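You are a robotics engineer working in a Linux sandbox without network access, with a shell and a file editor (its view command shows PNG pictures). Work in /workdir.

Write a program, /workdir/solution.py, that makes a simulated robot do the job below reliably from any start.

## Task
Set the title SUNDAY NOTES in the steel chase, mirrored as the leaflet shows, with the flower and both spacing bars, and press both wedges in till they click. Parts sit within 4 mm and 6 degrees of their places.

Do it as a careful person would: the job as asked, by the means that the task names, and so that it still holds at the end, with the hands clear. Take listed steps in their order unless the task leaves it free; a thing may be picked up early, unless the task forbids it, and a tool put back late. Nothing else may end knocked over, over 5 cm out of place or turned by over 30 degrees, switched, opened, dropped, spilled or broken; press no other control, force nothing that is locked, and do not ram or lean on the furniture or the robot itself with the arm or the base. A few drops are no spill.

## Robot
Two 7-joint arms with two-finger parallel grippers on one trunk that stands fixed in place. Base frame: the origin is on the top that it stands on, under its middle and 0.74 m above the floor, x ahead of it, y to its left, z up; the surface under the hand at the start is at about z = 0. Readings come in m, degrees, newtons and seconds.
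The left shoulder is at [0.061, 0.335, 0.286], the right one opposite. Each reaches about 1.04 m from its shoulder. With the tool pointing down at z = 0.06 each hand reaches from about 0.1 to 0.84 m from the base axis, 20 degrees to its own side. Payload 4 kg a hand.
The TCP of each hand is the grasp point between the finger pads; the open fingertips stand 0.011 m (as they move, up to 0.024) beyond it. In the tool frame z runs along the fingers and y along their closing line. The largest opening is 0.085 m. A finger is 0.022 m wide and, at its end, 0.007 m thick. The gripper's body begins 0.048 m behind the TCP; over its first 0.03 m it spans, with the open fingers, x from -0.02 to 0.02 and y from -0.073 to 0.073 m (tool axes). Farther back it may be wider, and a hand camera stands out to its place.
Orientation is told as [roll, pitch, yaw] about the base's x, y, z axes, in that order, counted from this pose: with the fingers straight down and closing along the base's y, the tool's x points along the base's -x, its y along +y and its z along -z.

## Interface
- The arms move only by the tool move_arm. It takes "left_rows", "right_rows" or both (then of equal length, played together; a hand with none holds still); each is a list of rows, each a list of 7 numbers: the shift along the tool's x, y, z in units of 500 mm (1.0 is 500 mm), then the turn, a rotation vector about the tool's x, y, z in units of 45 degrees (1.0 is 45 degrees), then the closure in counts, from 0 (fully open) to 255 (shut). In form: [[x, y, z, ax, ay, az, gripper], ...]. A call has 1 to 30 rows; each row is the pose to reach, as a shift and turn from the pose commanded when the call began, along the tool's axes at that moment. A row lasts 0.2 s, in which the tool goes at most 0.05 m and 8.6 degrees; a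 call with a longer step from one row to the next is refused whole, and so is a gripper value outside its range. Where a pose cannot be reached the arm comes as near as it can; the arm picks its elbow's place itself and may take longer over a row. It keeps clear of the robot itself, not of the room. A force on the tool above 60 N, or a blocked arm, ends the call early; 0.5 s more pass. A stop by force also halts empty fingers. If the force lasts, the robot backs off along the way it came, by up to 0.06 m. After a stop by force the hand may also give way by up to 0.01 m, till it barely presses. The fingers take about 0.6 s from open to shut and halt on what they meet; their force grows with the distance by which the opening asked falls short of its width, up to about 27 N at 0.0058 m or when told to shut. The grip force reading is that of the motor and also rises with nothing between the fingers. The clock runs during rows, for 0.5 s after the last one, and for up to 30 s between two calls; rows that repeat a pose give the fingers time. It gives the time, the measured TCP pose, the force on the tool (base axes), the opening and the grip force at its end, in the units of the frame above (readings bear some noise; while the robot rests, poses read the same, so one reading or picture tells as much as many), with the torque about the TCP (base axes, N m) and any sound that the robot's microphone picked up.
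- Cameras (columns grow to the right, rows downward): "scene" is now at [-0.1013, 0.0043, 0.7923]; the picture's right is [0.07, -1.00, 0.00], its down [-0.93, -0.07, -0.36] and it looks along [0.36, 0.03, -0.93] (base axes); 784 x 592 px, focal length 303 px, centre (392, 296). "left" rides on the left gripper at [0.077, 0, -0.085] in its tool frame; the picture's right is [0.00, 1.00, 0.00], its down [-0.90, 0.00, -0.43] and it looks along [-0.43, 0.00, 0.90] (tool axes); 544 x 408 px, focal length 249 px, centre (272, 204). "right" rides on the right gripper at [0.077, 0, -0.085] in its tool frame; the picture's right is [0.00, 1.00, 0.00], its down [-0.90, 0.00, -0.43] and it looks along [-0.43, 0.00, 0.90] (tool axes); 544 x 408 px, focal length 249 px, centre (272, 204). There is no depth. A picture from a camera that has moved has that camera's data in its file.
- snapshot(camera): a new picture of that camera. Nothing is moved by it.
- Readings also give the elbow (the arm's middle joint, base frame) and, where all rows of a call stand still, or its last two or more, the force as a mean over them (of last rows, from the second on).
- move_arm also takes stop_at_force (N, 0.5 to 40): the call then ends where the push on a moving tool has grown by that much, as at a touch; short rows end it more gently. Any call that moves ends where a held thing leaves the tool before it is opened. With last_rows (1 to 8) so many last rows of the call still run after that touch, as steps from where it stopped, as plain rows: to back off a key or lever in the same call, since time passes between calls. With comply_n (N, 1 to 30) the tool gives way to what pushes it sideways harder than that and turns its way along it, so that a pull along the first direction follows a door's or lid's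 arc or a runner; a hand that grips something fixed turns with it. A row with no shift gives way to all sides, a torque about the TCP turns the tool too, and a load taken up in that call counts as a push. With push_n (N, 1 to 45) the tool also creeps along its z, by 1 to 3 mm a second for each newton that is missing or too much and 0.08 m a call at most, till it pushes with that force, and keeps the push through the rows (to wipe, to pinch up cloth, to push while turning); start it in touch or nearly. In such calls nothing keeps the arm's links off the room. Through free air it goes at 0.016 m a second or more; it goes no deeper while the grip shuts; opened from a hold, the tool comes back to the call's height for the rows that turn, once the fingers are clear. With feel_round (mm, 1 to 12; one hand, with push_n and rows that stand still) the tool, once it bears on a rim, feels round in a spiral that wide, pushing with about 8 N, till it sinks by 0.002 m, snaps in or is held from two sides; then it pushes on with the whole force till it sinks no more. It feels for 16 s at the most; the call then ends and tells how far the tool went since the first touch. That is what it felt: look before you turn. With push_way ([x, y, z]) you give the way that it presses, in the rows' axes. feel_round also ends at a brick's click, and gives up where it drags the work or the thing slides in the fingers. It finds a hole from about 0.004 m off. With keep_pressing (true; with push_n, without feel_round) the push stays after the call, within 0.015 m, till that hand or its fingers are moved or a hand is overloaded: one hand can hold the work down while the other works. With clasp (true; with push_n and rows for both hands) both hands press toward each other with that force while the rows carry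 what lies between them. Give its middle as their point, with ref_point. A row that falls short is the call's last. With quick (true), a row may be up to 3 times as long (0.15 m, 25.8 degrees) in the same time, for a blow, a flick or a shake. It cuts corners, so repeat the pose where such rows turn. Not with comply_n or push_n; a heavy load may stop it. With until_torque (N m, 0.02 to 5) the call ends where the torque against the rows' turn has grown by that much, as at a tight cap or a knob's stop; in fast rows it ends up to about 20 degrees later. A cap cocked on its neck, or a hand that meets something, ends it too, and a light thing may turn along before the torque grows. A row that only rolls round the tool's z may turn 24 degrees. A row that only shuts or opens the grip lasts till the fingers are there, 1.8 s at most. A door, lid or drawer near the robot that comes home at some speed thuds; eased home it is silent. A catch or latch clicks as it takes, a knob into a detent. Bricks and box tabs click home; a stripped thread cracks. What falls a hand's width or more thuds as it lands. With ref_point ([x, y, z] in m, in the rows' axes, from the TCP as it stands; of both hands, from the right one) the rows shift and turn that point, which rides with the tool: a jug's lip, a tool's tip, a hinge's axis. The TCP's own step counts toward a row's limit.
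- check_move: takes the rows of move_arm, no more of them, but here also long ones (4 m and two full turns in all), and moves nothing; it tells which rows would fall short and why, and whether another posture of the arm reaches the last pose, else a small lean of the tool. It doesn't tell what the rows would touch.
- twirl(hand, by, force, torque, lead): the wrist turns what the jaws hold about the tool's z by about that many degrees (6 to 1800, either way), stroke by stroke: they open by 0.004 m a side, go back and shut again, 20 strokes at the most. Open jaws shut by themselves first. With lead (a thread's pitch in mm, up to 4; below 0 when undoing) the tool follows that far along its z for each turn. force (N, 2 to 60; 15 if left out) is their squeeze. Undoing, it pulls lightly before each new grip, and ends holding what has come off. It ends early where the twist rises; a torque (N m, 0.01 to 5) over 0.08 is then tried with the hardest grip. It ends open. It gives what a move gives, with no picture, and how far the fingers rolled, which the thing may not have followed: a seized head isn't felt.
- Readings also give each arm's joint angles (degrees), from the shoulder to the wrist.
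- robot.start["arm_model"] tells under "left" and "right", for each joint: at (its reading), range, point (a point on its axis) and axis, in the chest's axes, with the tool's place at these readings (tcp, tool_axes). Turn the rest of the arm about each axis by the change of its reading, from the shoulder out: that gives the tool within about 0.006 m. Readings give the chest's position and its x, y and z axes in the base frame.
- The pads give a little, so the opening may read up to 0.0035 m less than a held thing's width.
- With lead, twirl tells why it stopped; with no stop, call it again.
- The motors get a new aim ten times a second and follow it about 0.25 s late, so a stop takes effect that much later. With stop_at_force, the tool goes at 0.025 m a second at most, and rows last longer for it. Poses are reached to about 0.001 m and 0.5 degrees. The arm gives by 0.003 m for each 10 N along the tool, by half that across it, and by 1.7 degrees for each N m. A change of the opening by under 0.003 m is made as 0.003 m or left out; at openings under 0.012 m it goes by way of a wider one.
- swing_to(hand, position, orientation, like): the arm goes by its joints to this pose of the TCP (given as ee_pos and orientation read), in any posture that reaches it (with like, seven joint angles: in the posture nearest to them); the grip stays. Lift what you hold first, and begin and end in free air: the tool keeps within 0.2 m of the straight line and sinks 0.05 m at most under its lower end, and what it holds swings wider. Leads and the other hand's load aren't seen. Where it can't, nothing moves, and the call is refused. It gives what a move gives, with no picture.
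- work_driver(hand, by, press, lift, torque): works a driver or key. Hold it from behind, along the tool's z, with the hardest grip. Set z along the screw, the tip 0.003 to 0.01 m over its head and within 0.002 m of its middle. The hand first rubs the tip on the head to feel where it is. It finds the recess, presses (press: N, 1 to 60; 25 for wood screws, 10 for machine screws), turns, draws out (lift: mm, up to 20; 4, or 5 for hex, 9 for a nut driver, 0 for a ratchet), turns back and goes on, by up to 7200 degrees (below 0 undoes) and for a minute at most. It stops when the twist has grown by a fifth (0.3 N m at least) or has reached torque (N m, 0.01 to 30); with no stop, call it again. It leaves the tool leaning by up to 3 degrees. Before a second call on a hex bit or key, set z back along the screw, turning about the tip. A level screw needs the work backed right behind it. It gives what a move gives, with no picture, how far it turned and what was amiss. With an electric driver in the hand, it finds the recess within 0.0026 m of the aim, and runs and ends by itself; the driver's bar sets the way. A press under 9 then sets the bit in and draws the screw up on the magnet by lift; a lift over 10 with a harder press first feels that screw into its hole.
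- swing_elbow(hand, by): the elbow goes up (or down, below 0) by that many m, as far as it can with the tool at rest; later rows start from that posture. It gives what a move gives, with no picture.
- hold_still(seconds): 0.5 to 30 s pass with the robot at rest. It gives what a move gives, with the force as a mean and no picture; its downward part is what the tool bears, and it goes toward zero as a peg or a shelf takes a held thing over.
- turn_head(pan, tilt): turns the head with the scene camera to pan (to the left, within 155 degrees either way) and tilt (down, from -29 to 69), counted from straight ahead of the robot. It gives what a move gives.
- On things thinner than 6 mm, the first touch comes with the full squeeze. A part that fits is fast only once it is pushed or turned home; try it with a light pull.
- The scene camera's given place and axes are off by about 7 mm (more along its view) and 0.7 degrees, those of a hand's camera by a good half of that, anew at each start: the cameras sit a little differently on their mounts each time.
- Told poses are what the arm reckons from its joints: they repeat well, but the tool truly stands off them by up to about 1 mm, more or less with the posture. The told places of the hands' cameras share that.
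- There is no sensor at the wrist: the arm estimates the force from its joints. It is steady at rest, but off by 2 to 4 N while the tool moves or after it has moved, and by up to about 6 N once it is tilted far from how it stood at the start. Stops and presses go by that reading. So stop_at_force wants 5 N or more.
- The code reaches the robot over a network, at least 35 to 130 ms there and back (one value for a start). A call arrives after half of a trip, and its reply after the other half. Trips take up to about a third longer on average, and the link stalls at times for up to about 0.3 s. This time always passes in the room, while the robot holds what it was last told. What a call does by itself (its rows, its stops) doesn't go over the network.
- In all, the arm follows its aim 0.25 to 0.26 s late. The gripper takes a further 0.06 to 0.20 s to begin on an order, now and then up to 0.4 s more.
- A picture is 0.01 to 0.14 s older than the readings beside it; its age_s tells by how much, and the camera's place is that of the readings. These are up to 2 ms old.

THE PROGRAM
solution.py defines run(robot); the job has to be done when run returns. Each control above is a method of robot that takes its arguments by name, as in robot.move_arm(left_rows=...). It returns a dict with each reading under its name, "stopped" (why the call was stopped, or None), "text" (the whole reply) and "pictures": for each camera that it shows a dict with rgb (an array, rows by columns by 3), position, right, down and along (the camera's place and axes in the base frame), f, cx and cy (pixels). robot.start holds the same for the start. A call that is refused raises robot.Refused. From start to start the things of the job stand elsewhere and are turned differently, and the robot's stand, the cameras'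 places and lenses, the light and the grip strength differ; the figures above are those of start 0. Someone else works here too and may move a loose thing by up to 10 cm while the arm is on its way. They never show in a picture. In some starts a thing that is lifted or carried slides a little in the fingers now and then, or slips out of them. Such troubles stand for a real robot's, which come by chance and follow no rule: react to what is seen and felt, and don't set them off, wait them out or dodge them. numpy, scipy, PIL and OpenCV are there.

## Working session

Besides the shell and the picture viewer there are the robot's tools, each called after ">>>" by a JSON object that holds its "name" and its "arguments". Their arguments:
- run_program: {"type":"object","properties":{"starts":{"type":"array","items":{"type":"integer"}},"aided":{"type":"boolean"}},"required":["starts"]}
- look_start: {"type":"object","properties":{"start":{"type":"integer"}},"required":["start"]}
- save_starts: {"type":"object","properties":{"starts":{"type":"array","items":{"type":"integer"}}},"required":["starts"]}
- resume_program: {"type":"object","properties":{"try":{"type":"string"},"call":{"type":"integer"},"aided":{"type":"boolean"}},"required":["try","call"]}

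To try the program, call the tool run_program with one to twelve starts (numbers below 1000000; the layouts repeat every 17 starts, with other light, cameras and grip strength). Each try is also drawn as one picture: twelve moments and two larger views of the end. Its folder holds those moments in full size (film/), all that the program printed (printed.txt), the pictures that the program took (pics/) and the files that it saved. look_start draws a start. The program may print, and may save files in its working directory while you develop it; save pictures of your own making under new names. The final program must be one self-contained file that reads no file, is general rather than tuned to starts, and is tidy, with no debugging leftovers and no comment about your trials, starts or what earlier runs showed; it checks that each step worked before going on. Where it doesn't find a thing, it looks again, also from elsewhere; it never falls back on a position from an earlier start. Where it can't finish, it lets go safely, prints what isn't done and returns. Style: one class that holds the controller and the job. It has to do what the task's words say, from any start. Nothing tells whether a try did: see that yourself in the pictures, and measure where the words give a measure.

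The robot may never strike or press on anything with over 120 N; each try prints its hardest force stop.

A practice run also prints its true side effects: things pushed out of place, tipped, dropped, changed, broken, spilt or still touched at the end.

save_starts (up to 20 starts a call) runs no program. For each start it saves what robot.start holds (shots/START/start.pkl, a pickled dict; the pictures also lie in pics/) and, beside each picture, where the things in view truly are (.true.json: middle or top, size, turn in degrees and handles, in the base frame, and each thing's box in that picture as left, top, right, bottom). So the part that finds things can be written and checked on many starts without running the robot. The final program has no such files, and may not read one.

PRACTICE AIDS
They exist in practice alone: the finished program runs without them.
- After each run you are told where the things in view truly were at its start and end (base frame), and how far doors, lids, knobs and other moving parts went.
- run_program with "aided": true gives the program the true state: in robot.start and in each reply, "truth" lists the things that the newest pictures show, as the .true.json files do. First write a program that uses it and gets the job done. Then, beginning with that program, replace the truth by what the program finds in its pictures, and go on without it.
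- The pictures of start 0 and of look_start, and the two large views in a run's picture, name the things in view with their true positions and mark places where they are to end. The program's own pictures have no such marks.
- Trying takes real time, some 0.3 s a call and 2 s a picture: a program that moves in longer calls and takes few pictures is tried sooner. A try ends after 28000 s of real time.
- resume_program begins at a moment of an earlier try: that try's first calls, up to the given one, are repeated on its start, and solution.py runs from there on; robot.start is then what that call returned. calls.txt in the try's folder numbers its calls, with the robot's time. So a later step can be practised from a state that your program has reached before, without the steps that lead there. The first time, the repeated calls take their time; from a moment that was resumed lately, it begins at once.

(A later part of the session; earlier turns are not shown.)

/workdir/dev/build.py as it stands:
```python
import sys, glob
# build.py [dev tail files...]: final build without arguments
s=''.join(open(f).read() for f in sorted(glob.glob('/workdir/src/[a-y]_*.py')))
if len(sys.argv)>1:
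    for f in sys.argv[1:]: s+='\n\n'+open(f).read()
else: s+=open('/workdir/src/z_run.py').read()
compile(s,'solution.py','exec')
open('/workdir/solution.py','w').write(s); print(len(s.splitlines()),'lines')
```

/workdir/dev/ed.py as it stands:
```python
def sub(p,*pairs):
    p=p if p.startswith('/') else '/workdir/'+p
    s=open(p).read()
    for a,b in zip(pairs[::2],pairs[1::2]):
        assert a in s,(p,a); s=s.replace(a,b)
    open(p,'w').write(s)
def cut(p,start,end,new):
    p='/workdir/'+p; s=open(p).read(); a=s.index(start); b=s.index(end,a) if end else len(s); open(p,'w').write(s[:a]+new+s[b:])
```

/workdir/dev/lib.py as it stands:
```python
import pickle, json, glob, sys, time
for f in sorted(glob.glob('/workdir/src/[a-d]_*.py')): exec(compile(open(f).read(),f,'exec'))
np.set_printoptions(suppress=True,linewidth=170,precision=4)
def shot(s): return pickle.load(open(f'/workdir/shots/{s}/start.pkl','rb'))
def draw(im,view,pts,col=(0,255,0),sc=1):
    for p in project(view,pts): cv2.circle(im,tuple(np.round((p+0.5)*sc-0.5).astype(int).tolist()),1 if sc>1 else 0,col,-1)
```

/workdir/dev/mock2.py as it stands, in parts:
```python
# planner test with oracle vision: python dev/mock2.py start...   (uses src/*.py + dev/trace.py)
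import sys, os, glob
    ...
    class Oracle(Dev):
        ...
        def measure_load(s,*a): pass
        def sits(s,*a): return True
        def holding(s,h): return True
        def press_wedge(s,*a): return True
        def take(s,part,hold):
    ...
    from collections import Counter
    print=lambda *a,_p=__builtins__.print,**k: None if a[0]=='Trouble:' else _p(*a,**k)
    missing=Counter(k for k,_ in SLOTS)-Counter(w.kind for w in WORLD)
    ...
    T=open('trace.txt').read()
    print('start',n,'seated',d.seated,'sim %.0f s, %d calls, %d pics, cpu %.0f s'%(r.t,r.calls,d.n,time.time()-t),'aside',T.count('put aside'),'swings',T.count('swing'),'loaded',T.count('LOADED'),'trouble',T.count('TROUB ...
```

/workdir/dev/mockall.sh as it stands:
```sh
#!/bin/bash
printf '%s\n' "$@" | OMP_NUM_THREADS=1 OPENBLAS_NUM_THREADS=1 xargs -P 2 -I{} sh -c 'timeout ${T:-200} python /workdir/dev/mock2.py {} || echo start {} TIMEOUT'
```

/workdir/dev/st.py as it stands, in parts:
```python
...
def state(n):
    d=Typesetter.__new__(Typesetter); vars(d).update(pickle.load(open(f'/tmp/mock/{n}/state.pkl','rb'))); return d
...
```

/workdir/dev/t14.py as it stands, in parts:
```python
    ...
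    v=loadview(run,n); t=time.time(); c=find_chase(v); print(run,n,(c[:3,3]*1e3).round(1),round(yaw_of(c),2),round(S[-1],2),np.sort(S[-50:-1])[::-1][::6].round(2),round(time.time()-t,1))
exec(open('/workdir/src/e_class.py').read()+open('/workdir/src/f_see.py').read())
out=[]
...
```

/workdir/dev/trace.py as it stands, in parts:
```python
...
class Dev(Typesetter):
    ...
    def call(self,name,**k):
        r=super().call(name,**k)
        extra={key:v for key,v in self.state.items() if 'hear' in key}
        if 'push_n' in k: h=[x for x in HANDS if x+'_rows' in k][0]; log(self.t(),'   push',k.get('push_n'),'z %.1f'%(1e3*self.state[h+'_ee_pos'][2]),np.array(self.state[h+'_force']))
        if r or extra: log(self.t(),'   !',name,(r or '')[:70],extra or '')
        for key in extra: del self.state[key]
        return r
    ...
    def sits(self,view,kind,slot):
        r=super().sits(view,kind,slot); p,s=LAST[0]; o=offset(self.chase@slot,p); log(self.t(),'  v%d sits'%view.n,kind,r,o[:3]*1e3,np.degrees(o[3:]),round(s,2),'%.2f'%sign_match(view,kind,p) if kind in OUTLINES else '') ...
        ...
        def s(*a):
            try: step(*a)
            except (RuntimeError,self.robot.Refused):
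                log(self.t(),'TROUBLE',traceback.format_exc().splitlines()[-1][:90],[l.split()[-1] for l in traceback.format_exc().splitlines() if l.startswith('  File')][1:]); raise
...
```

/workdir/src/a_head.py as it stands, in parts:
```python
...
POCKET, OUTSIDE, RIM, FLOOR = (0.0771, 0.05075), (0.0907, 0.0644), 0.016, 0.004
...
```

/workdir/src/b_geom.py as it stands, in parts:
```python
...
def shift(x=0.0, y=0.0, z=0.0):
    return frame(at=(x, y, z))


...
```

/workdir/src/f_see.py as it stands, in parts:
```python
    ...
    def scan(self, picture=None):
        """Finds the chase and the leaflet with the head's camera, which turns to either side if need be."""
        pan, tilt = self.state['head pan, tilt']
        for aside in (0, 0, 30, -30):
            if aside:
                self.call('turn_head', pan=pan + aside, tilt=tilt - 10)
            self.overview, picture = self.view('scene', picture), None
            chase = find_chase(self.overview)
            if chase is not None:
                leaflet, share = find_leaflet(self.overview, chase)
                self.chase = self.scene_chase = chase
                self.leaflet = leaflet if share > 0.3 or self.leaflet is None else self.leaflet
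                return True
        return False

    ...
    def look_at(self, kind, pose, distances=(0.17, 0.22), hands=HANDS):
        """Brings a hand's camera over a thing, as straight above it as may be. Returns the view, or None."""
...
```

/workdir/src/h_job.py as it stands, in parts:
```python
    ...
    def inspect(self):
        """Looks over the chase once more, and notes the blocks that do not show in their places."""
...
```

```bash
cd /workdir && cat > /tmp/e2.py <<'EOF'
exec(open('/workdir/dev/ed.py').read())
sub('src/f_see.py',"""        pan, tilt = self.state['head pan, tilt']
        for aside in (0, 0, 30, -30):
            if aside:
                self.call('turn_head', pan=pan + aside, tilt=tilt - 10)
""","""        ahead, tilt = self.robot.start['head pan, tilt']
        for pan in (ahead, ahead + 30, ahead - 30):
            if abs(self.state['head pan, tilt'][0] - pan) > 1:
                self.call('turn_head', pan=pan, tilt=tilt)
""")
sub('dev/mock2.py',"NAMES","TN","        def sits(s,*a): return True\n","        def sits(s,*a): return True\n        def inspect(s): s.look_at('bar', s.chase @ shift(z=RIM), (0.18, 0.22), list(s.chases))\n","a[0]=='Trouble:'","a[0]=='Trouble:' or a[0].startswith('The title')")
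sub('dev/mock2.py',"'aside',","len(d.chases),'hands; aside',")
EOF
python /tmp/e2.py && python dev/build.py dev/trace.py && dev/mockall.sh 0 1 2 3 4 5 6 7 8 9 10 11 12 13 14 15 16
```

```text
1752 lines
start 1 seated 16 sim 477 s, 382 calls, 78 pics, cpu 26 s 2 hands; aside 3 swings 6 loaded 0 trouble 0 
start 0 seated 16 sim 533 s, 415 calls, 86 pics, cpu 32 s 2 hands; aside 5 swings 6 loaded 0 trouble 0 
start 3 seated 16 sim 507 s, 404 calls, 82 pics, cpu 29 s 2 hands; aside 4 swings 7 loaded 0 trouble 0 {'N': 1}
start 2 seated 16 sim 671 s, 489 calls, 93 pics, cpu 40 s 2 hands; aside 7 swings 20 loaded 0 trouble 0 {'S': 1}
start 4 seated 16 sim 534 s, 428 calls, 88 pics, cpu 37 s 2 hands; aside 7 swings 5 loaded 0 trouble 0 
start 5 seated 16 sim 624 s, 462 calls, 89 pics, cpu 37 s 2 hands; aside 7 swings 11 loaded 0 trouble 0 
start 6 seated 16 sim 718 s, 502 calls, 99 pics, cpu 37 s 2 hands; aside 6 swings 14 loaded 0 trouble 0 {'A': 1}
start 7 seated 16 sim 583 s, 443 calls, 88 pics, cpu 33 s 2 hands; aside 6 swings 9 loaded 0 trouble 0 
start 9 seated 16 sim 498 s, 388 calls, 78 pics, cpu 22 s 2 hands; aside 3 swings 8 loaded 0 trouble 0 
start 8 seated 16 sim 534 s, 418 calls, 83 pics, cpu 30 s 2 hands; aside 5 swings 9 loaded 0 trouble 0 
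start 11 seated 16 sim 546 s, 421 calls, 83 pics, cpu 29 s 2 hands; aside 5 swings 8 loaded 0 trouble 0 {'E': 1}
start 10 seated 16 sim 542 s, 419 calls, 86 pics, cpu 39 s 2 hands; aside 4 swings 8 loaded 0 trouble 0 
start 12 seated 16 sim 546 s, 414 calls, 81 pics, cpu 25 s 2 hands; aside 4 swings 8 loaded 0 trouble 0 
start 13 seated 16 sim 518 s, 404 calls, 81 pics, cpu 25 s 2 hands; aside 4 swings 9 loaded 0 trouble 0 {'E': 1}
start 14 seated 16 sim 561 s, 437 calls, 85 pics, cpu 29 s 2 hands; aside 7 swings 7 loaded 0 trouble 0 
start 15 seated 16 sim 570 s, 422 calls, 80 pics, cpu 25 s 2 hands; aside 4 swings 11 loaded 0 trouble 0 
start 16 seated 16 sim 496 s, 404 calls, 83 pics, cpu 23 s 2 hands; aside 5 swings 6 loaded 0 trouble 0 {'S': 1}
```

>>> {"name": "run_program", "arguments": {"starts": [0,1,3,6,7,8], "aided": true}}

```text
start 0: the program ran to its end; ended at 2787 s after 1722 calls; force stops 1, the hardest at 60 N; side effects: none; picture: runs/020_start0/film.png
truly, at the start (base frame, m): letter s block middle [0.333, -0.353, 0.009], turned 76.0 degrees; letter u block middle [0.505, 0.194, 0.012], turned -69.0 degrees; letter n block middle [0.365, -0.081, 0.012], turned -123.0 degrees; letter d block middle [0.448, 0.206, 0.012], turned 96.0 degrees; letter a block middle [0.17, 0.143, 0.012], turned -103.0 degrees; letter y block middle [0.49, -0.057, 0.012], turned -158.0 degrees; spacing bar middle [0.291, 0.188, 0.007], turned -163.0 degrees; letter n block middle [0.512, 0.429, 0.012], turned 119.0 degrees; letter o block middle [0.115, -0.162, 0.012], turned 104.0 degrees; letter t block middle [0.336, -0.196, 0.017], turned 7.0 degrees; letter e block middle [0.468, 0.356, 0.012], turned 88.0 degrees; letter s block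 middle [0.331, 0.351, 0.017], turned -56.0 degrees; flower block middle [0.256, -0.306, 0.017], turned 19.0 degrees; spacing bar middle [0.474, -0.215, 0.007], turned 132.0 degrees; locking wedge middle [0.188, 0.016, 0.009], turned -130.0 degrees; locking wedge middle [0.517, 0.294, 0.009], turned 154.0 degrees
truly, at the end (base frame, m): letter s block middle [0.289, 0.069, 0.016], turned 90.0 degrees; letter u block middle [0.34, 0.003, 0.016], turned -90.0 degrees; letter n block middle [0.34, 0.027, 0.016], turned -90.0 degrees; letter d block middle [0.339, 0.05, 0.016], turned -90.0 degrees; letter a block middle [0.339, 0.073, 0.016], turned -90.0 degrees; letter y block middle [0.339, 0.096, 0.016], turned -90.0 degrees; spacing bar middle [0.314, 0.05, 0.011], turned 90.0 degrees; letter n block middle [0.289, -0.015, 0.016], turned -90.0 degrees; letter o block middle [0.289, 0.01, 0.016], turned -91.0 degrees; letter t block middle [0.289, 0.032, 0.016], turned -91.0 degrees; letter e block middle [0.375, -0.091, 0.012], turned -90.0 degrees; letter s block middle [0.34, -0.018, 0.016], turned 90.0 degrees; flower block middle [0.289, 0.093, 0.016], turned -90.0 degrees; spacing bar middle [0.263, 0.048, 0.017], turned 90.0 degrees; locking wedge middle [0.339, 0.118, 0.021], turned -90.0 degrees; locking wedge middle [0.289, 0.118, 0.022], turned 88.0 degrees
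Trouble: stopped in row 11 (left hand): the held thing left the tool; the commanded pose is now the measured one
Trouble: the S does not sit in its place
Trouble: the S does not sit in its place
Trouble: stopped in row 2 (right hand): the held thing left the tool; the commanded pose is now the measured one
Trouble: the S does not sit in its place
Trouble: stopped in row 15 (right hand): the held thing left the tool; the commanded pose is now the measured one
Trouble: the wedge does not sit in its place
Trouble: the wedge is nowhere to be seen
Trouble: the wedge is nowhere to be seen
Trouble: the wedge is nowhere to be seen
Trouble: the wedge is nowhere to be seen
Trouble: the wedge is nowhere to be seen
Trouble: the wedge is nowhere to be seen
Trouble: the wedge is nowhere to be seen
Trouble: the wedge is nowhere to be seen
Trouble: the wedge is nowhere to be seen
Not set: E, wedge
truth of 15 worst mm/yaw/tilt [165.9   1.    5. ] clicks 1
seated 15 time 2787 pictures 366 cpu 224

start 1: the program ran to its end; ended at 606 s after 489 calls; force stops 0; side effects: none; picture: runs/020_start1/film.png
truly, at the start (base frame, m): letter s block middle [0.264, -0.196, 0.012], turned 20.0 degrees; letter u block middle [0.225, 0.17, 0.012], turned -74.0 degrees; letter n block middle [0.144, -0.181, 0.012], turned -118.0 degrees; letter d block middle [0.534, 0.401, 0.012], turned 100.0 degrees; letter a block middle [0.398, 0.183, 0.012], turned 122.0 degrees; letter y block middle [0.274, -0.288, 0.012], turned -33.0 degrees; spacing bar middle [0.462, 0.304, 0.007], turned -133.0 degrees; letter n block middle [0.149, 0.01, 0.012], turned 65.0 degrees; letter o block middle [0.312, -0.077, 0.014], turned 30.0 degrees; letter t block middle [0.436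, 0.067, 0.012], turned 9.0 degrees; letter e block middle [0.325, 0.446, 0.014], turned -144.0 degrees; letter s block middle [0.152, 0.244, 0.012], turned -128.0 degrees; flower block middle [0.309, -0.353, 0.012], turned -7.0 degrees; spacing bar middle [0.45, -0.049, 0.007], turned 128.0 degrees; locking wedge middle [0.41, 0.126, 0.009], turned -76.0 degrees; locking wedge middle [0.488, 0.145, 0.009], turned 40.0 degrees
truly, at the end (base frame, m): letter s block middle [0.34, -0.018, 0.016], turned 90.0 degrees; letter u block middle [0.34, 0.003, 0.016], turned -90.0 degrees; letter n block middle [0.289, -0.015, 0.016], turned -90.0 degrees; letter d block middle [0.34, 0.05, 0.016], turned -90.0 degrees; letter a block middle [0.34, 0.072, 0.016], turned -90.0 degrees; letter y block middle [0.34, 0.096, 0.016], turned -90.0 degrees; spacing bar middle [0.315, 0.05, 0.011], turned -90.0 degrees; letter n block middle [0.34, 0.027, 0.016], turned -90.0 degrees; letter o block middle [0.29, 0.009, 0.016], turned 90.0 degrees; letter t block middle [0.29, 0.032, 0.016], turned -90.0 degrees; letter e block middle [0.29, 0.053, 0.016], turned -90.0 degrees; letter s block middle [0.29, 0.072, 0.016], turned -90.0 degrees; flower block middle [0.289, 0.094, 0.016], turned 90.0 degrees; spacing bar middle [0.264, 0.05, 0.011], turned 90.0 degrees; locking wedge middle [0.339, 0.118, 0.021], turned 90.0 degrees; locking wedge middle [0.289, 0.118, 0.021], turned 90.0 degrees
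Trouble: the arm fell short
Trouble: the arm fell short
The title is set, and both wedges have clicked.
truth of 16 worst mm/yaw/tilt [2.6 0.  0. ] clicks 2
seated 16 time  606 pictures 83 cpu 34

start 3: the program ran to its end; ended at 352 s after 229 calls; force stops 0; side effects: none; picture: runs/020_start3/film.png
truly, at the start (base frame, m): letter s block middle [0.5, -0.325, 0.012], turned -124.0 degrees; letter u block middle [0.168, 0.219, 0.015], turned 79.0 degrees; letter d block middle [0.171, 0.114, 0.012], turned -81.0 degrees; letter a block middle [0.341, 0.07, 0.012], turned 69.0 degrees; letter y block middle [0.289, -0.232, 0.017], turned -58.0 degrees; spacing bar middle [0.454, 0.316, 0.007], turned 61.0 degrees; letter n block middle [0.459, -0.005, 0.012], turned -130.0 degrees; letter o block middle [0.464, -0.445, 0.012], turned -134.0 degrees; letter t block middle [0.327, -0.009, 0.016], turned -25.0 degrees; letter e block middle [0.416, 0.054, 0.012], turned 50.0 degrees; letter s block middle [0.494, 0.189, 0.012], turned 41.0 degrees; flower block middle [0.394, -0.401, 0.015], turned 99.0 degrees; spacing bar middle [0.459, -0.142, 0.007], turned -58.0 degrees; locking wedge middle [0.442, 0.115, 0.009], turned 79.0 degrees; locking wedge middle [0.198, -0.211, 0.009], turned -103.0 degrees; leaflet middle [0.641, -0.077, 0.133], turned -86.0 degrees
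truly, at the end (base frame, m): letter s block middle [0.5, -0.325, 0.012], turned -124.0 degrees; letter u block middle [0.34, -0.097, 0.016], turned -90.0 degrees; letter n block middle [0.154, -0.459, 0.012], turned 73.0 degrees; letter d block middle [0.339, -0.05, 0.016], turned -90.0 degrees; letter a block middle [0.34, -0.027, 0.016], turned -90.0 degrees; letter y block middle [0.339, -0.004, 0.016], turned -90.0 degrees; spacing bar middle [0.454, 0.316, 0.007], turned 61.0 degrees; letter n block middle [0.34, -0.073, 0.016], turned -90.0 degrees; letter o block middle [0.464, -0.445, 0.012], turned -134.0 degrees; letter t block middle [0.27, 0.125, 0.012], turned 0.0 degrees; letter e block middle [0.416, 0.054, 0.012], turned 50.0 degrees; letter s block middle [0.34, -0.118, 0.016], turned 90.0 degrees; flower block middle [0.394, -0.401, 0.015], turned 99.0 degrees; spacing bar middle [0.459, -0.142, 0.007], turned -58.0 degrees; locking wedge middle [0.442, 0.115, 0.009], turned 79.0 degrees; locking wedge middle [0.198, -0.211, 0.009], turned -103.0 degrees
Trouble: stopped in row 9 (left hand): the held thing left the tool; the commanded pose is now the measured one
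Trouble: no hand can take the bar
Trouble: no hand can take the bar
Trouble: no hand can take the bar
Trouble: no hand can take the bar
Trouble: no hand can take the bar
Trouble: no hand can take the bar
Trouble: no hand can take the bar
Trouble: no hand can take the bar
Trouble: no hand can take the bar
Trouble: no hand can take the bar
Trouble: no hand can take the bar
Trouble: no hand can take the bar
Trouble: no hand can take the bar
Trouble: no hand can take the bar
Trouble: no hand can take the bar
Not set: spacing bar, N, O, T, E, S, flower, spacing bar, wedge, wedge
truth of 6 worst mm/yaw/tilt [1.2 0.  0. ] clicks 0
seated 6 time  352 pictures 43 cpu 78

start 6: the program ran to its end; ended at 1072 s after 619 calls; force stops 0; side effects: none; picture: runs/020_start6/film.png
truly, at the start (base frame, m): letter s block middle [0.137, 0.055, 0.012], turned -140.0 degrees; letter u block middle [0.194, 0.253, 0.012], turned 152.0 degrees; letter n block middle [0.169, -0.21, 0.012], turned -96.0 degrees; letter d block middle [0.2, 0.484, 0.011], turned 177.0 degrees; letter y block middle [0.58, -0.149, 0.012], turned 9.0 degrees; spacing bar middle [0.52, 0.448, 0.007], turned -129.0 degrees; letter n block middle [0.262, 0.358, 0.017], turned 108.0 degrees; letter o block middle [0.318, -0.135, 0.017], turned -45.0 degrees; letter t block middle [0.136, 0.123, 0.012], turned 155.0 degrees; letter e block middle [0.299, 0.159, 0.016], turned 113.0 degrees; letter s block middle [0.186, 0.317, 0.012], turned 63.0 degrees; flower block middle [0.152, -0.125, 0.012], turned -64.0 degrees; spacing bar middle [0.433, -0.254, 0.007], turned -114.0 degrees; locking wedge middle [0.429, 0.101, 0.009], turned -176.0 degrees; locking wedge middle [0.405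, 0.212, 0.009], turned 96.0 degrees; leaflet middle [0.609, 0.116, 0.133], turned -103.0 degrees
truly, at the end (base frame, m): letter s block middle [0.339, 0.082, 0.016], turned 90.0 degrees; letter u block middle [0.339, 0.103, 0.016], turned -90.0 degrees; letter n block middle [0.169, -0.21, 0.012], turned -96.0 degrees; letter d block middle [0.236, 0.011, 0.034], turned 43.0 degrees; letter y block middle [0.58, -0.149, 0.012], turned 9.0 degrees; spacing bar middle [0.52, 0.448, 0.007], turned -129.0 degrees; letter n block middle [0.339, 0.128, 0.016], turned -90.0 degrees; letter o block middle [0.318, -0.135, 0.017], turned -45.0 degrees; letter t block middle [0.136, 0.123, 0.012], turned 155.0 degrees; letter e block middle [0.231, 0.009, 0.012], turned 90.0 degrees; letter s block middle [0.186, 0.317, 0.012], turned 63.0 degrees; flower block middle [0.152, -0.125, 0.012], turned -64.0 degrees; spacing bar middle [0.433, -0.254, 0.007], turned -114.0 degrees; locking wedge middle [0.429, 0.101, 0.009], turned -176.0 degrees; locking wedge middle [0.405, 0.212, 0.009], turned 96.0 degrees
Trouble: the arm fell short
Trouble: the arm fell short
Trouble: the arm fell short
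Trouble: the arm fell short
Trouble: the arm fell short
Trouble: the arm fell short
Trouble: the arm fell short
Trouble: the arm fell short
Trouble: the arm fell short
Trouble: the arm fell short
Trouble: the arm fell short
Trouble: the arm fell short
Trouble: the D is nowhere to be seen
Trouble: the D is nowhere to be seen
Trouble: the D is nowhere to be seen
Trouble: the D is nowhere to be seen
Not set: D, A, Y, spacing bar, N, O, T, E, S, flower, spacing bar, wedge, wedge
truth of 3 worst mm/yaw/tilt [0.8 0.1 0. ] clicks 0
seated 3 time 1072 pictures 134 cpu 112

start 7: the program ran to its end; ended at 1190 s after 865 calls; force stops 0; side effects: none; picture: runs/020_start7/film.png
truly, at the start (base frame, m): letter s block middle [0.215, -0.091, 0.012], turned 85.0 degrees; letter u block middle [0.484, -0.053, 0.012], turned -82.0 degrees; letter n block middle [0.038, 0.13, 0.012], turned 36.0 degrees; letter d block middle [0.712, 0.233, 0.012], turned 7.0 degrees; letter a block middle [0.944, 0.031, 0.012], turned 152.0 degrees; letter y block middle [0.221, -0.143, 0.012], turned -95.0 degrees; spacing bar middle [0.843, -0.178, 0.007], turned -61.0 degrees; letter n block middle [0.668, -0.085, 0.015], turned -148.0 degrees; letter o block middle [0.101, -0.071, 0.012], turned -64.0 degrees; letter t block middle [0.537, 0.022, 0.016], turned 37.0 degrees; letter e block middle [0.719, 0.083, 0.017], turned 111.0 degrees; letter s block middle [0.776, 0.046, 0.017], turned 112.0 degrees; flower block middle [0.252, 0.207, 0.012], turned -111.0 degrees; spacing bar middle [0.374, -0.067, 0.007], turned 72.0 degrees; locking wedge middle [0.567, -0.097, 0.009], turned -56.0 degrees; locking wedge middle [0.471, 0.21, 0.009], turned 122.0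 degrees
truly, at the end (base frame, m): letter s block middle [0.432, 0.01, 0.016], turned 0.0 degrees; letter u block middle [0.453, 0.01, 0.016], turned 180.0 degrees; letter n block middle [0.435, 0.061, 0.016], turned 180.0 degrees; letter d block middle [0.5, 0.01, 0.016], turned 180.0 degrees; letter a block middle [0.522, 0.01, 0.016], turned 180.0 degrees; letter y block middle [0.546, 0.01, 0.016], turned -180.0 degrees; spacing bar middle [0.5, 0.086, 0.011], turned 180.0 degrees; letter n block middle [0.477, 0.01, 0.016], turned 180.0 degrees; letter o block middle [0.459, 0.061, 0.016], turned 0.0 degrees; letter t block middle [0.482, 0.061, 0.016], turned 180.0 degrees; letter e block middle [0.503, 0.061, 0.016], turned 180.0 degrees; letter s block middle [0.522, 0.061, 0.016], turned 0.0 degrees; flower block middle [0.545, 0.061, 0.016], turned 0.0 degrees; spacing bar middle [0.5, 0.036, 0.011], turned 0.0 degrees; locking wedge middle [0.568, 0.011, 0.021], turned 0.0 degrees; locking wedge middle [0.358, 0.046, 0.017], turned -1.0 degrees
Trouble: the wedge does not sit in its place
Trouble: the arm fell short
Trouble: the arm fell short
Trouble: the arm fell short
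Trouble: the arm fell short
Trouble: the arm fell short
Trouble: the arm fell short
Trouble: the arm fell short
Trouble: the arm fell short
Trouble: the arm fell short
Trouble: the arm fell short
Trouble: the arm fell short
Trouble: the arm fell short
Trouble: the arm fell short
Trouble: the arm fell short
Trouble: the arm fell short
Not set: wedge, wedge
truth of 14 worst mm/yaw/tilt [1.5 0.  0. ] clicks 1
seated 14 time 1189 pictures 142 cpu 72

start 8: the program ran to its end; ended at 736 s after 544 calls; force stops 0; side effects: none; picture: runs/020_start8/film.png
truly, at the start (base frame, m): letter s block middle [0.164, -0.047, 0.012], turned 82.0 degrees; letter u block middle [0.429, 0.102, 0.012], turned 83.0 degrees; letter n block middle [0.25, 0.004, 0.016], turned -22.0 degrees; letter d block middle [0.223, 0.487, 0.015], turned -77.0 degrees; letter a block middle [0.325, 0.176, 0.012], turned -96.0 degrees; letter y block middle [0.464, -0.067, 0.012], turned -25.0 degrees; spacing bar middle [0.525, 0.368, 0.007], turned 125.0 degrees; letter n block middle [0.312, 0.279, 0.015], turned -136.0 degrees; letter o block middle [0.403, -0.105, 0.012], turned 42.0 degrees; letter t block middle [0.387, -0.049, 0.012], turned -28.0 degrees; letter e block middle [0.423, 0.173, 0.012], turned -133.0 degrees; letter s block middle [0.161, 0.326, 0.015], turned 168.0 degrees; flower block middle [0.101, -0.115, 0.012], turned -137.0 degrees; spacing bar middle [0.449, -0.256, 0.007], turned 114.0 degrees; locking wedge middle [0.371, 0.038, 0.009], turned 18.0 degrees; locking wedge middle [0.103, 0.065, 0.009], turned 41.0 degrees
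truly, at the end (base frame, m): letter s block middle [0.29, -0.018, 0.016], turned 90.0 degrees; letter u block middle [0.29, 0.003, 0.016], turned -90.0 degrees; letter n block middle [0.29, 0.027, 0.016], turned -90.0 degrees; letter d block middle [0.29, 0.05, 0.016], turned -90.0 degrees; letter a block middle [0.29, 0.073, 0.016], turned -90.0 degrees; letter y block middle [0.29, 0.096, 0.016], turned -90.0 degrees; spacing bar middle [0.265, 0.05, 0.011], turned 90.0 degrees; letter n block middle [0.24, -0.015, 0.016], turned -90.0 degrees; letter o block middle [0.24, 0.009, 0.016], turned 90.0 degrees; letter t block middle [0.24, 0.032, 0.016], turned -90.0 degrees; letter e block middle [0.24, 0.053, 0.016], turned -90.0 degrees; letter s block middle [0.24, 0.072, 0.016], turned 90.0 degrees; flower block middle [0.239, 0.094, 0.016], turned -90.0 degrees; spacing bar middle [0.214, 0.05, 0.011], turned 90.0 degrees; locking wedge middle [0.289, 0.118, 0.021], turned 90.0 degrees; locking wedge middle [0.239, 0.118, 0.021], turned 90.0 degrees
Trouble: the arm fell short
Trouble: the arm fell short
Trouble: the arm fell short
The title is set, and both wedges have clicked.
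truth of 16 worst mm/yaw/tilt [1.4 0.  0. ] clicks 2
seated 16 time  736 pictures 101 cpu 58
```

```bash
cd /workdir; grep -n "" runs/020_start1/trace.txt | grep -B6 -A3 'short:' | cut -c1-330 | head -40; echo; grep -n "" runs/020_start8/trace.txt | grep -B3 -A1 'short:' | cut -c1-330 | head -30
```

```text
117: 397   v61 load moved [-0.1  0.2 -0.1] [-0.   0.1 -0. ]
118: 397   v61 chase [-0.1  0.4 -0.2] -0.14
119: 399     at [-4.4 -3.8 15.8] [-0.1  0.3  0. ] force [1.7 1.  0.1]
120: 400     at [-4.  -0.  16.8] [-0.1 -0.2 -0.1] force [ 1.1 -0.2  0.7]
121: 401     at [-3.6 -0.2  8. ] [-0.2  6.  -0.3] force [-0.2  0.9 -0.3]
122: 403     at [ 1.  -0.4  8.4] [-0.1  5.6 -0.2] force [-1.   0.8 -1.9]
123:     short: [ 0.4  0.1 -5.8] [60.2 42.4 -7.2 98.1  6.5 37.4 19.3] [-0.4 -3.5  9.5] []
124: 404     at [ 1.5 -0.2  8.7] [ 0.2  2.7 -0.2] force [ 3.5 -0.4  9.5]
125: 404 TROUBLE RuntimeError: the arm fell short ['advance', 'set_part']
126:     short: [-0.7 -0.2  5.8] [59.9 39.3 -7.8 97.   6.2 41.8 19.5] [ 1.4 -0.3 -0.7] []
127: 412   put aside [  35. -105.    7.]
128: 412 examine block [-28.6  62.1  13.8] 0
129: 415   v62: wedge wedge block? bar
--
135: 431   v66 load moved [0.1 0.2 0.1] [-0. -0. -0.]
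136: 431   v66 chase [-0.2  0.1 -0.3] -0.28
137: 433     at [-4.4 -3.9 15.9] [-0. -0. -0.] force [ 0.8  0.  -1.8]
138: 434     at [-4.6  0.1 16.2] [-0. -0. -0.] force [ 0.6 -0.2 -2.9]
139: 435     at [-4.5 -0.5  8. ] [-0.1  6.2 -0.1] force [-0.1  0.2 -1.5]
140: 436     at [ 1.6 -0.3  7. ] [-0.   5.6 -0. ] force [-0.1  1.4 -1.7]
141:     short: [ 0.   0.2 -5.8] [60.1 42.3 -7.3 98.4  6.7 37.  19. ] [-0.3 -1.6  9.9] []
142: 437     at [ 1.9 -0.1  8.6] [ 0.3  2.8 -0.1] force [ 1.6 -0.3  9.9]
143: 437 TROUBLE RuntimeError: the arm fell short ['advance', 'set_part']
144:     short: [-0.1 -0.1  5.5] [59.7 39.2 -8.  97.1  6.4 41.6 19.2] [ 1.  -0.3 -3. ] []
145: 446   put aside [  35. -105.    7.]
146: 453 take bar right [  35. -105.    7.] SET lean 0 cost 0.9
147: 453   v67: wedge wedge bar block?
--
168: 522   v75 chase [-0.2 -0.9  0.2] -0.17
169: 525     at [-0.4 -0.2  0.5] [-0.1 -0.1 -0. ] force [-1.4 -0.3 -1.8]
170: 527   let go [-0.4 -0.2  0.5] [-0.1 -0.1 -0. ] force [-1.4 -0.3 -1.8]
171: 533    ! move_arm stopped in row 14 (left hand): the force on the tool changed by as muc 
172: 535    push 16 z 62.6 [-2.4  1.5 16.7]
173: 535    ! move_arm  {'heard': 'snap'}
174:     short: [-0.5  0.1  6.9] [ 43.2  27.3   6.7 121.5  -3.8  32.3  56. ] [-0.9 -1.  -1.4] []
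175: 537 examine wedge [-97.3 182.9   8. ] 0
176: 540   v76: wedge
177: 546 take wedge left [-96.2 183.5   8.1] ROLL lean 35 cost 1.4
--
184: 578   v81 load moved [ 0.1  0.2 -0.1] [-0.  -5.2 -0.1]

109: 383   swing  left 5 s
110: 390 take S right [-277.7  -96.2   11.8] SET lean 16 cost 2.2
111: 390   v58: wedge wedge * S bar?
112:     short: [ 6.6 -0.  -7.3] [ 69.8  54.9 -18.3  64.4  11.4  55.  -97.7] [0.7 1.1 0.3] [('right hand out of reach, approached as far as the arm can', "row 1 (row 1: the arm would meet the robot's body; short by 0.005 m and 3.0 degrees)")]
113: 393 TROUBLE RuntimeError: the arm fell short ['advance', 'take', 'take', 'go']
--
115: 399   v60: wedge wedge * S bar?
116: 404 take S right [-277.2  -96.8   12.1] SET lean 10 cost 1.9
117: 404   v61: wedge wedge * S bar? block?
118:     short: [18.1  4.7 -4.1] [ 72.   57.7 -16.9  57.4  12.2  62.5 -97.9] [0.6 0.6 2.4] [('right hand out of reach, approached as far as the arm can', "row 2 (row 2: the arm would meet the robot's body; short by 0.006 m and 6.0 degrees)")]
119: 407 TROUBLE RuntimeError: the arm fell short ['advance', 'take', 'take', 'go']
--
123: 420   v64: wedge wedge * S bar?
124: 425 take S right [-277.2  -96.    12.8] SET lean 16 cost 5.2
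125: 425   v65: wedge wedge * S bar?
126:     short: [ 7.1  6.1 -8.6] [ 70.5  56.9 -19.3  59.5  13.5  60.6 -98.5] [1.2 1.1 1.2] [('right hand out of reach, approached as far as the arm can', "row 1 (row 1: the arm would meet the robot's body; short by 0.005 m and 4.0 degrees)")]
127: 428 TROUBLE RuntimeError: the arm fell short ['advance', 'take', 'take', 'go']
--
182: 624    push 16 z 63.0 [-0.5 -0.2 15.4]
183: 626    push 24 z 61.9 [-2.   0.9 22.5]
184: 626    ! move_arm  {'heard': 'snap'}
185:     short: [-0.3  0.7  7.1] [ 28.7  26.7 -20.1 126.7  20.   31.7  25.4] [ 0.9 -1.5  0.2] [('right hand out of reach, approached as far as the arm can', "row 1 (row 1: the arm would meet the robot's body; short by 0.005 m and 4.0 degrees)")]
186: 635   swing  left 5 s
--
205: 722    ! move_arm stopped in row 14 (left hand): the force on the tool changed by as muc 
206: 723    push 16 z 62.7 [-0.2 -2.1 16.5]
207: 723    ! move_arm  {'heard': 'snap'}
208:     short: [ 0.8 -0.2  6.2] [ 45.5  37.1 -24.  115.3  27.7  57.3   0.8] [ 1.9 -0.9  0.8] [('right hand out of reach, approached as far as the arm can', "row 1 (row 1: the arm would meet the robot's body; short by 0.005 m and 4.0 degrees)")]
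209: 730   v101 chase [ 0.  -0.9  0.2] -0.54
```

```bash
cd /workdir && grep -n "" runs/020_start7/trace.txt | sed -n '/take wedge/,$p' | cut -c1-260 | head -75
```

```text
154: 572 take wedge left [-68.1 143.4   9.6] ROLL lean 34 cost 1.5
155: 572   v76: wedge wedge
156: 579   taken True v77 [566.6 -97.2  10.2] tilt 0.0 width 29.9
157: 589   put aside [ 140. -105.   17.]
158: 597 take wedge left [ 140. -105.   17.] SET lean 10 cost 1.2
159: 597   v78: wedge wedge
160: 604   taken True v79 [361.2 151.7  17.8] tilt 0.0 width 29.9
161: 608   v80 load moved [ 1.   0.  -0.6] [ 0.2  3.3 -0.1]
162: 608   v80 chase [ 0.2 -0.9 -0. ] 0.20
163: 611     at [-0.5  0.   1.7] [ 0.   0.3 -0.2] force [-4.1 -1.1  3.9]
164: 613   let go [-0.5  0.   1.7] [ 0.   0.3 -0.2] force [-4.1 -1.1  3.9]
165: 620    ! move_arm stopped in row 14 (left hand): the force on the tool changed by as muc 
166: 622    push 16 z 62.9 [ 1.   0.9 15.8]
167: 623    push 24 z 62.5 [-0.9  3.7 23.4]
168: 625    push 32 z 61.9 [-0.9  5.5 31.7]
169: 627    push 40 z 61.9 [-4.2  7.6 40.8]
170:     short: [ 3.   0.  22.8] [ 27.4  62.5  -4.3  49.3  -2.2  79.9 -29.3] [ 6.1 -2.1  6.6] []
171: 629    ! move_arm  {'heard': 'snap'}
172:     short: [-2.1  0.1  4.9] [ 27.1  62.8  -4.5  44.6  -2.4  85.1 -28.6] [0.8 0.7 2.3] []
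173: 629 TROUBLE RuntimeError: the wedge does not sit in its place ['advance', 'set_part']
174: 630 examine wedge [-68.   34.8  22.7] 0
175: 634   v81: wedge
176: 634 examine wedge [  28.9 -162.5   10.6] 0
177: 637   v82: wedge
178: 644 take wedge left [  29.6 -164.3    9.9] ROLL lean 35 cost 1.3
179: 644   v83: wedge
180: 650   taken True v84 [471.4 209.4   9.4] tilt 0.0 width 29.9
181: 661   put aside [  35. -140.   17.]
182: 665 take wedge left [  35. -140.   17.] SET lean 0 cost 0.9
183: 665   v85: wedge
184: 671   taken True v86 [465.8 183.6  18.3] tilt 0.0 width 29.9
185:     short: [-0.6 -0.5 -5.1] [ 10.2  62.5 -52.4  66.3  47.4  72.  120.3] [-2.4  0.9 10.7] []
186: 675 TROUBLE RuntimeError: the arm fell short ['advance', 'set_part', 'travel', 'sweep_to', 'go']
187:     short: [0.4 0.8 5.5] [  9.8  62.7 -53.5  66.5  48.2  72.5 119.7] [0.3 0.5 0.8] []
188: 685   put aside [140.   0.  17.]
189: 688 take wedge left [140.   0.  17.] SET lean 0 cost 0.6
190: 688   v87: wedge
191: 694   taken True v88 [361.8  46.1  18.2] tilt 0.0 width 29.9
192: 698   v89 load moved [-0.2 -0.2 -0.6] [ 0.2  1.3 -0.1]
193: 698   v89 chase [ 0.  -0.8 -0.4] 0.10
194:     short: [ -1.    0.4 -10.6] [ 10.5  62.8 -52.1  65.5  47.3  72.6 120.5] [-1.4  2.7 18.9] []
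195: 699 TROUBLE RuntimeError: the arm fell short ['advance', 'set_part', 'go']
196:     short: [-0.1 -0.1  7.6] [ 10.5  62.7 -52.1  65.7  47.3  72.4 120.4] [2.2 0.4 7.8] []
197: 709   put aside [140.   0.  17.]
198: 717 take wedge left [140.   0.  17.] SET lean 0 cost 0.8
199: 717   v90: wedge
200: 724   taken True v91 [359.9  45.8  17.4] tilt 0.0 width 29.9
201: 731   v92 load moved [ 1.  -0.5  0.6] [-0.  -9.2 -0.1]
202: 731   v92 chase [ 0.1 -0.9 -0.3] 0.15
203:     short: [-1.3 -1.4 -9.8] [ 11.4  56.7 -47.5  78.5  53.1  60.1 110.6] [-2.1  2.5 19.6] []
204: 732 TROUBLE RuntimeError: the arm fell short ['advance', 'set_part', 'go']
205:     short: [ 1.1 -0.1  8. ] [ 11.4  56.6 -47.4  78.7  53.2  59.8 110.4] [ 1.8 -0.3  7.6] []
206: 743   put aside [  -0. -140.   17.]
207: 746 take wedge left [  -0. -140.   17.] SET lean 0 cost 0.6
208: 746   v93: wedge wedge?
209: 753   taken True v94 [503.1 185.7  17.2] tilt 0.0 width 29.9
210: 757   swing LOADED left 3 s
211: 758   v95 load moved [-0.4 -0.1  0.3] [ 0.   0.5 -0.2]
212: 758   v95 chase [ 0.1 -1.1 -0.3] 0.17
213:     short: [ -0.8  -0.3 -10.1] [ 22.4  54.  -20.   66.9  17.8  62.4 137. ] [-1.4  1.7 19.3] []
214: 760 TROUBLE RuntimeError: the arm fell short ['advance', 'set_part', 'go']
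215:     short: [0.1 0.1 7.9] [ 22.4  53.9 -20.   67.2  17.9  62.  136.9] [ 3.4 -1.   6.5] []
216: 769   put aside [140.   0.  17.]
217: 769 examine wedge [-76.5  50.9  19.1] 0
218: 775   v96: wedge
219: 781 take wedge left [140.   0.  17.] SET lean 20 cost 1.0
220: 781   v97: wedge
221: 787   taken True v98 [359.8  46.5  17.8] tilt 0.0 width 29.9
222:     short: [-1.4 -0.7 -4.9] [ 33.2  43.4  -9.3  91.7  35.6  34.2 113.2] [-2.4  2.6 10.3] []
223: 795 TROUBLE RuntimeError: the arm fell short ['advance', 'set_part', 'travel', 'sweep_to', 'go']
224:     short: [2.  0.7 4.8] [ 32.9  43.1  -9.6  91.7  35.5  34.4 113.6] [0.3 0.4 1.4] []
225: 805   put aside [ -35. -140.   17.]
226: 807 take wedge left [ -35. -140.   17.] SET lean 0 cost 0.6
227: 807   v99: wedge block?
228: 814   taken True v100 [537.6 185.   17.9] tilt 0.0 width 29.9
```

```bash
cd /workdir && grep -n "" runs/020_start0/trace.txt | grep -A12 'take bar' | grep -v ' v[0-9]*: ' | cut -c1-200 | head -32; grep -n "" runs/020_start0/trace.txt | grep -E 'TROUBLE|take |sits|!|put aside' | cut -c1-150 | sed -n '16,75p'
```

```text
58: 196 take bar right [-137.6  -13.4    8.3] SET lean 6 cost 0.3
60: 202   taken True v34 [291.5 187.4   7.7] tilt 0.0 width 18.0
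61: 207   v35 load moved [-0.2  0.4 -0.7] [-0.   0.5  0.2]
62: 207   v35 chase [-0.1  0.8 -0.2] 0.35
63: 209     at [-4.1 -3.9 15.7] [-0.   0.2 -0. ] force [-0.6  0.8  0.9]
64: 210     at [-4.4 -0.2 16. ] [-0.   0.2 -0.1] force [-0.4  0.3  0.7]
65: 211     at [-4.   0.3  8.5] [0.2 5.8 0.2] force [-1.8 -0.1  0.7]
66: 212     at [0.1 0.2 7.7] [0.2 6.  0.2] force [-4.3  0.2  0.6]
67: 213     at [-0.   0.1  4.2] [-0.   2.7  0.1] force [-4.8  0.   1.8]
68: 215   let go [-0.   0.1  4.2] [-0.   2.7  0.1] force [-4.8  0.   1.8]
69: 216   v36 sits bar True [-0.3 -0.6  0.2] [ 0.   0.  -0.2] 1.0 
70: 216 examine block [ 208.9 -192.1   13.4] 0
--
195: 658 take bar right [266.5 170.4   7. ] SET lean 11 cost 0.6
197: 664   taken True v102 [ 473.4 -217.1    8.7] tilt 0.0 width 18.0
198: 667   v103 load moved [ 0.2  0.1 -1. ] [-0.   0.7  0. ]
199: 667   v103 chase [-0.2  0.6 -0.3] 0.19
200: 669     at [-4.5 -4.  16.7] [-0.1 -0.1  0.1] force [-1.7 -0.4  3.2]
201: 670     at [-3.7 -0.1 16.2] [-0.2 -0.2 -0.1] force [-1.2 -1.2  1.6]
202: 671     at [-3.9  0.   8.3] [ 0.1  5.7 -0. ] force [-1.5  0.5  1.7]
203: 672     at [ 2.  -0.2  7.8] [0.2 5.6 0.1] force [-2.4  0.9  1.8]
204: 673     at [ 2.5 -0.7  3.8] [-0.   2.2  0.1] force [-2.5  0.9  2.1]
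205: 675   let go [ 2.5 -0.7  3.8] [-0.   2.2  0.1] force [-2.5  0.9  2.1]
206: 676   v104 sits bar True [ 0.4 -0.8  0.2] [0.2 0.3 0.2] 0.55 
207: 685 take wedge right [  33.6 -117.4    9.8] ROLL lean 35 cost 1.3
83: 265   v43 sits N True [-1.  -0.9 -0.2] [ 0.9 -0.5  0.3] 0.95 0.72
84: 272 take O left [ 210.9 -192.5   11.2] SET lean 1 cost 0.5
90: 293   v47 sits O True [ 0.4  0.3 -0.2] [ 0.1 -1.1 -0.3] 0.92 0.87
91: 298 take T left [244.   29.5  14.7] SET lean 0 cost 0.7
97: 318   v51 sits T True [-2.4 -1.4 -0.4] [0.1 0.6 4.5] 0.96 0.91
98: 325 take E left [-304.9  164.9   11.4] SET lean 1 cost 0.5
101: 334    ! move_arm stopped in row 11 (left hand): the held thing left the tool; the comma 
102: 334 TROUBLE RuntimeError: stopped in row 11 (left hand): the held thing left the tool; the commanded p ['advance', 'set_part', 'travel', 'sweep_t
105: 344 take E left [-231.7  118.9   10.9] SET lean 0 cost 0.8
111: 364   v58 sits E True [-2.1 -1.3 -0.3] [ 0.2 -0.4  3.1] 0.93 0.88
115: 381 take block right [401.3  21.5  15.8] ROLL lean 33 cost 2.8
120: 396 take block right [403.3  24.7  10.8] ROLL lean 57 cost 2.0
123: 414   put aside [140.   70.   11.5]
126: 420 take S right [141.7  69.2  11.3] SET lean 6 cost 0.3
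132: 438   v69 sits S False [-4.  -0.7  1.2] [ 0.  -1.4  2. ] 0.66 0.58
133: 438 TROUBLE RuntimeError: the S does not sit in its place ['advance', 'set_part']
136: 446 take E right [ -4.1 -20.6  14.9] MOVE lean 6 cost 0.7
143: 461 take S right [-25.7 -16.3  14. ] SET lean 18 cost 1.0
149: 480   v77 sits S False [-0.5 -0.8  0.8] [-0.4 -0.6  2.6] 0.35 0.03
150: 480 TROUBLE RuntimeError: the S does not sit in its place ['advance', 'set_part']
153: 492 take E right [-11.8 -22.2  14.6] MOVE lean 5 cost 1.2
156: 507   put aside [140.   70.   11.5]
157: 513 take S right [-32.5 -16.6  14.3] MOVE lean 12 cost 1.2
160: 527   put aside [ -0.  140.   11.5]
161: 529 take S right [ -0.  140.   11.5] SET lean 0 cost 0.4
163: 536    ! move_arm stopped in row 2 (right hand): the held thing left the tool; the comma 
164: 536 TROUBLE RuntimeError: stopped in row 2 (right hand): the held thing left the tool; the commanded p ['advance', 'take', 'take', 'go']
167: 549 take S right [ -0.9 140.6  10.9] SET lean 5 cost 0.6
173: 573   v89 sits S False [ 3.6 -0.1 -0.5] [ 0.4  0.  -0.7] 0.99 0.87
174: 573 TROUBLE RuntimeError: the S does not sit in its place ['advance', 'set_part']
177: 585 take S right [-18.9 -15.   12.9] MOVE lean 17 cost 2.0
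180: 608   put aside [ -0.  140.   11.5]
181: 611 take S right [ -0.  140.   11.5] SET lean 20 cost 0.9
187: 629   v96 sits S True [ 1.8 -0.2 -0.3] [ 0.4 -0.2 -0.2] 0.95 0.86
188: 634 take * right [355.3 -46.8  14.3] SET lean 21 cost 1.7
194: 654   v100 sits * True [ 1.8  0.3 -0.2] [-0.  -0.3 -0.3] 0.98 0.85
195: 658 take bar right [266.5 170.4   7. ] SET lean 11 cost 0.6
206: 676   v104 sits bar True [ 0.4 -0.8  0.2] [0.2 0.3 0.2] 0.55 
207: 685 take wedge right [  33.6 -117.4    9.8] ROLL lean 35 cost 1.3
210: 695    ! move_arm stopped in row 15 (right hand): the held thing left the tool; the comm 
211: 695 TROUBLE RuntimeError: stopped in row 15 (right hand): the held thing left the tool; the commanded  ['advance', 'put_aside', 'put_aside', 'swe
214: 712 take wedge right [-245.6  213.4    9. ] MOVE lean 15 cost 0.9
219: 732   put aside [-140.  105.    9.]
224: 748 take wedge right [-92.8 -93.4   9.3] ROLL lean 34 cost 2.1
227: 766   put aside [ 140. -105.   17.]
228: 774 take wedge right [ 140. -105.   17.] SET lean 20 cost 1.4
235: 795    ! move_arm stopped in row 14 (right hand): the force on the tool changed by as mu 
239: 800    ! move_arm stopped in row 6 (right hand): the force on the tool passed its limit  
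241: 803    ! move_arm  {'heard': 'snap'}
243: 810 take wedge right [-143.1  105.2    9.1] ROLL lean 35 cost 1.3
246: 827   put aside [140.   0.  17.]
247: 832 take wedge right [140.   0.  17.] SET lean 10 cost 0.9
254: 853    ! move_arm stopped in row 14 (right hand): the force on the tool changed by as mu 
260: 862 TROUBLE RuntimeError: the wedge does not sit in its place ['advance', 'set_part']
303:1078 TROUBLE RuntimeError: the wedge is nowhere to be seen ['advance', 'choose']
344:1296 TROUBLE RuntimeError: the wedge is nowhere to be seen ['advance', 'choose']
389:1543 TROUBLE RuntimeError: the wedge is nowhere to be seen ['advance', 'choose']
426:1724 TROUBLE RuntimeError: the wedge is nowhere to be seen ['advance', 'choose']
469:1952 TROUBLE RuntimeError: the wedge is nowhere to be seen ['advance', 'choose']
506:2147 TROUBLE RuntimeError: the wedge is nowhere to be seen ['advance', 'choose']
```

```bash
cd /workdir && sed -n '76,111p' runs/020_start0/trace.txt | cut -c1-150; python dev/replay.py 20:0 47 50 51 58 69 104
```

```text
 240   v39: wedge wedge N block E O * T bar
 244 take N left [-379.7  208.6   10.2] SET lean 2 cost 0.7
 244   v40: wedge wedge N block E O * T bar
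 250   taken True v41 [512.3 429.6  11.1] tilt 0.0 width 31.9
 256   v42 load moved [ 0.1 -0.  -0.2] [ 0.  -1.7  0.2]
 256   v42 chase [-0.1  1.6 -0.1] 0.14
 264   let go [-0.1 -1.3  0.4] [-0.4  0.2  0.1] force [-3.4 -2.4  1.2]
 265   v43 sits N True [-1.  -0.9 -0.2] [ 0.9 -0.5  0.3] 0.95 0.72
 272 take O left [ 210.9 -192.5   11.2] SET lean 1 cost 0.5
 272   v44: wedge wedge block E O * T bar
 278   taken True v45 [ 115.4 -163.1   11.6] tilt 0.0 width 31.9
 285   v46 load moved [ 0.5 -0.1 -0.3] [ 0.  -0.8 -0.1]
 285   v46 chase [-0.1  1.2 -0.1] -0.03
 293   let go [-0.1 -0.7  0.7] [-0.2  0.2 -0.1] force [-2.5 -1.2  0. ]
 293   v47 sits O True [ 0.4  0.3 -0.2] [ 0.1 -1.1 -0.3] 0.92 0.87
 298 take T left [244.   29.5  14.7] SET lean 0 cost 0.7
 298   v48: wedge wedge block E * T bar block?
 305   taken True v49 [ 336.9 -195.8   15.9] tilt 0.0 width 31.9
 309   v50 load moved [-0.3  0.2  0.4] [0.1 0.4 0.1]
 309   v50 chase [ 0.1  0.4 -0.1] -0.00
 317   let go [-0.4  0.5  1.1] [-0.2  0.2  0.3] force [-2.5 -0.9 -0.8]
 318   v51 sits T True [-2.4 -1.4 -0.4] [0.1 0.6 4.5] 0.96 0.91
 325 take E left [-304.9  164.9   11.4] SET lean 1 cost 0.5
 325   v52: wedge wedge block E * bar block?
 331   taken True v53 [467.9 356.5  11.4] tilt 0.0 width 31.9
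 334    ! move_arm stopped in row 11 (left hand): the held thing left the tool; the comma 
 334 TROUBLE RuntimeError: stopped in row 11 (left hand): the held thing left the tool; the commanded p ['advance', 'set_part', 'travel', 'sweep_to', 
 336 examine E [-207.6  105.5   13.8] 0
 340   v54: wedge wedge block * bar block? E
 344 take E left [-231.7  118.9   10.9] SET lean 0 cost 0.8
 344   v55: wedge wedge block * bar block? E
 350   taken True v56 [422.8 281.6  11.7] tilt 0.0 width 31.9
 356   v57 load moved [-0.3  0.2 -0.2] [-0.   0.2 -0.1]
 356   v57 chase [-0.1  0.  -0.2] 0.21
 364   let go [-0.1  0.8  0.9] [0.1 0.1 0.2] force [-2.7  0.5  0.7]
 364   v58 sits E True [-2.1 -1.3 -0.3] [ 0.2 -0.4  3.1] 0.93 0.88
```

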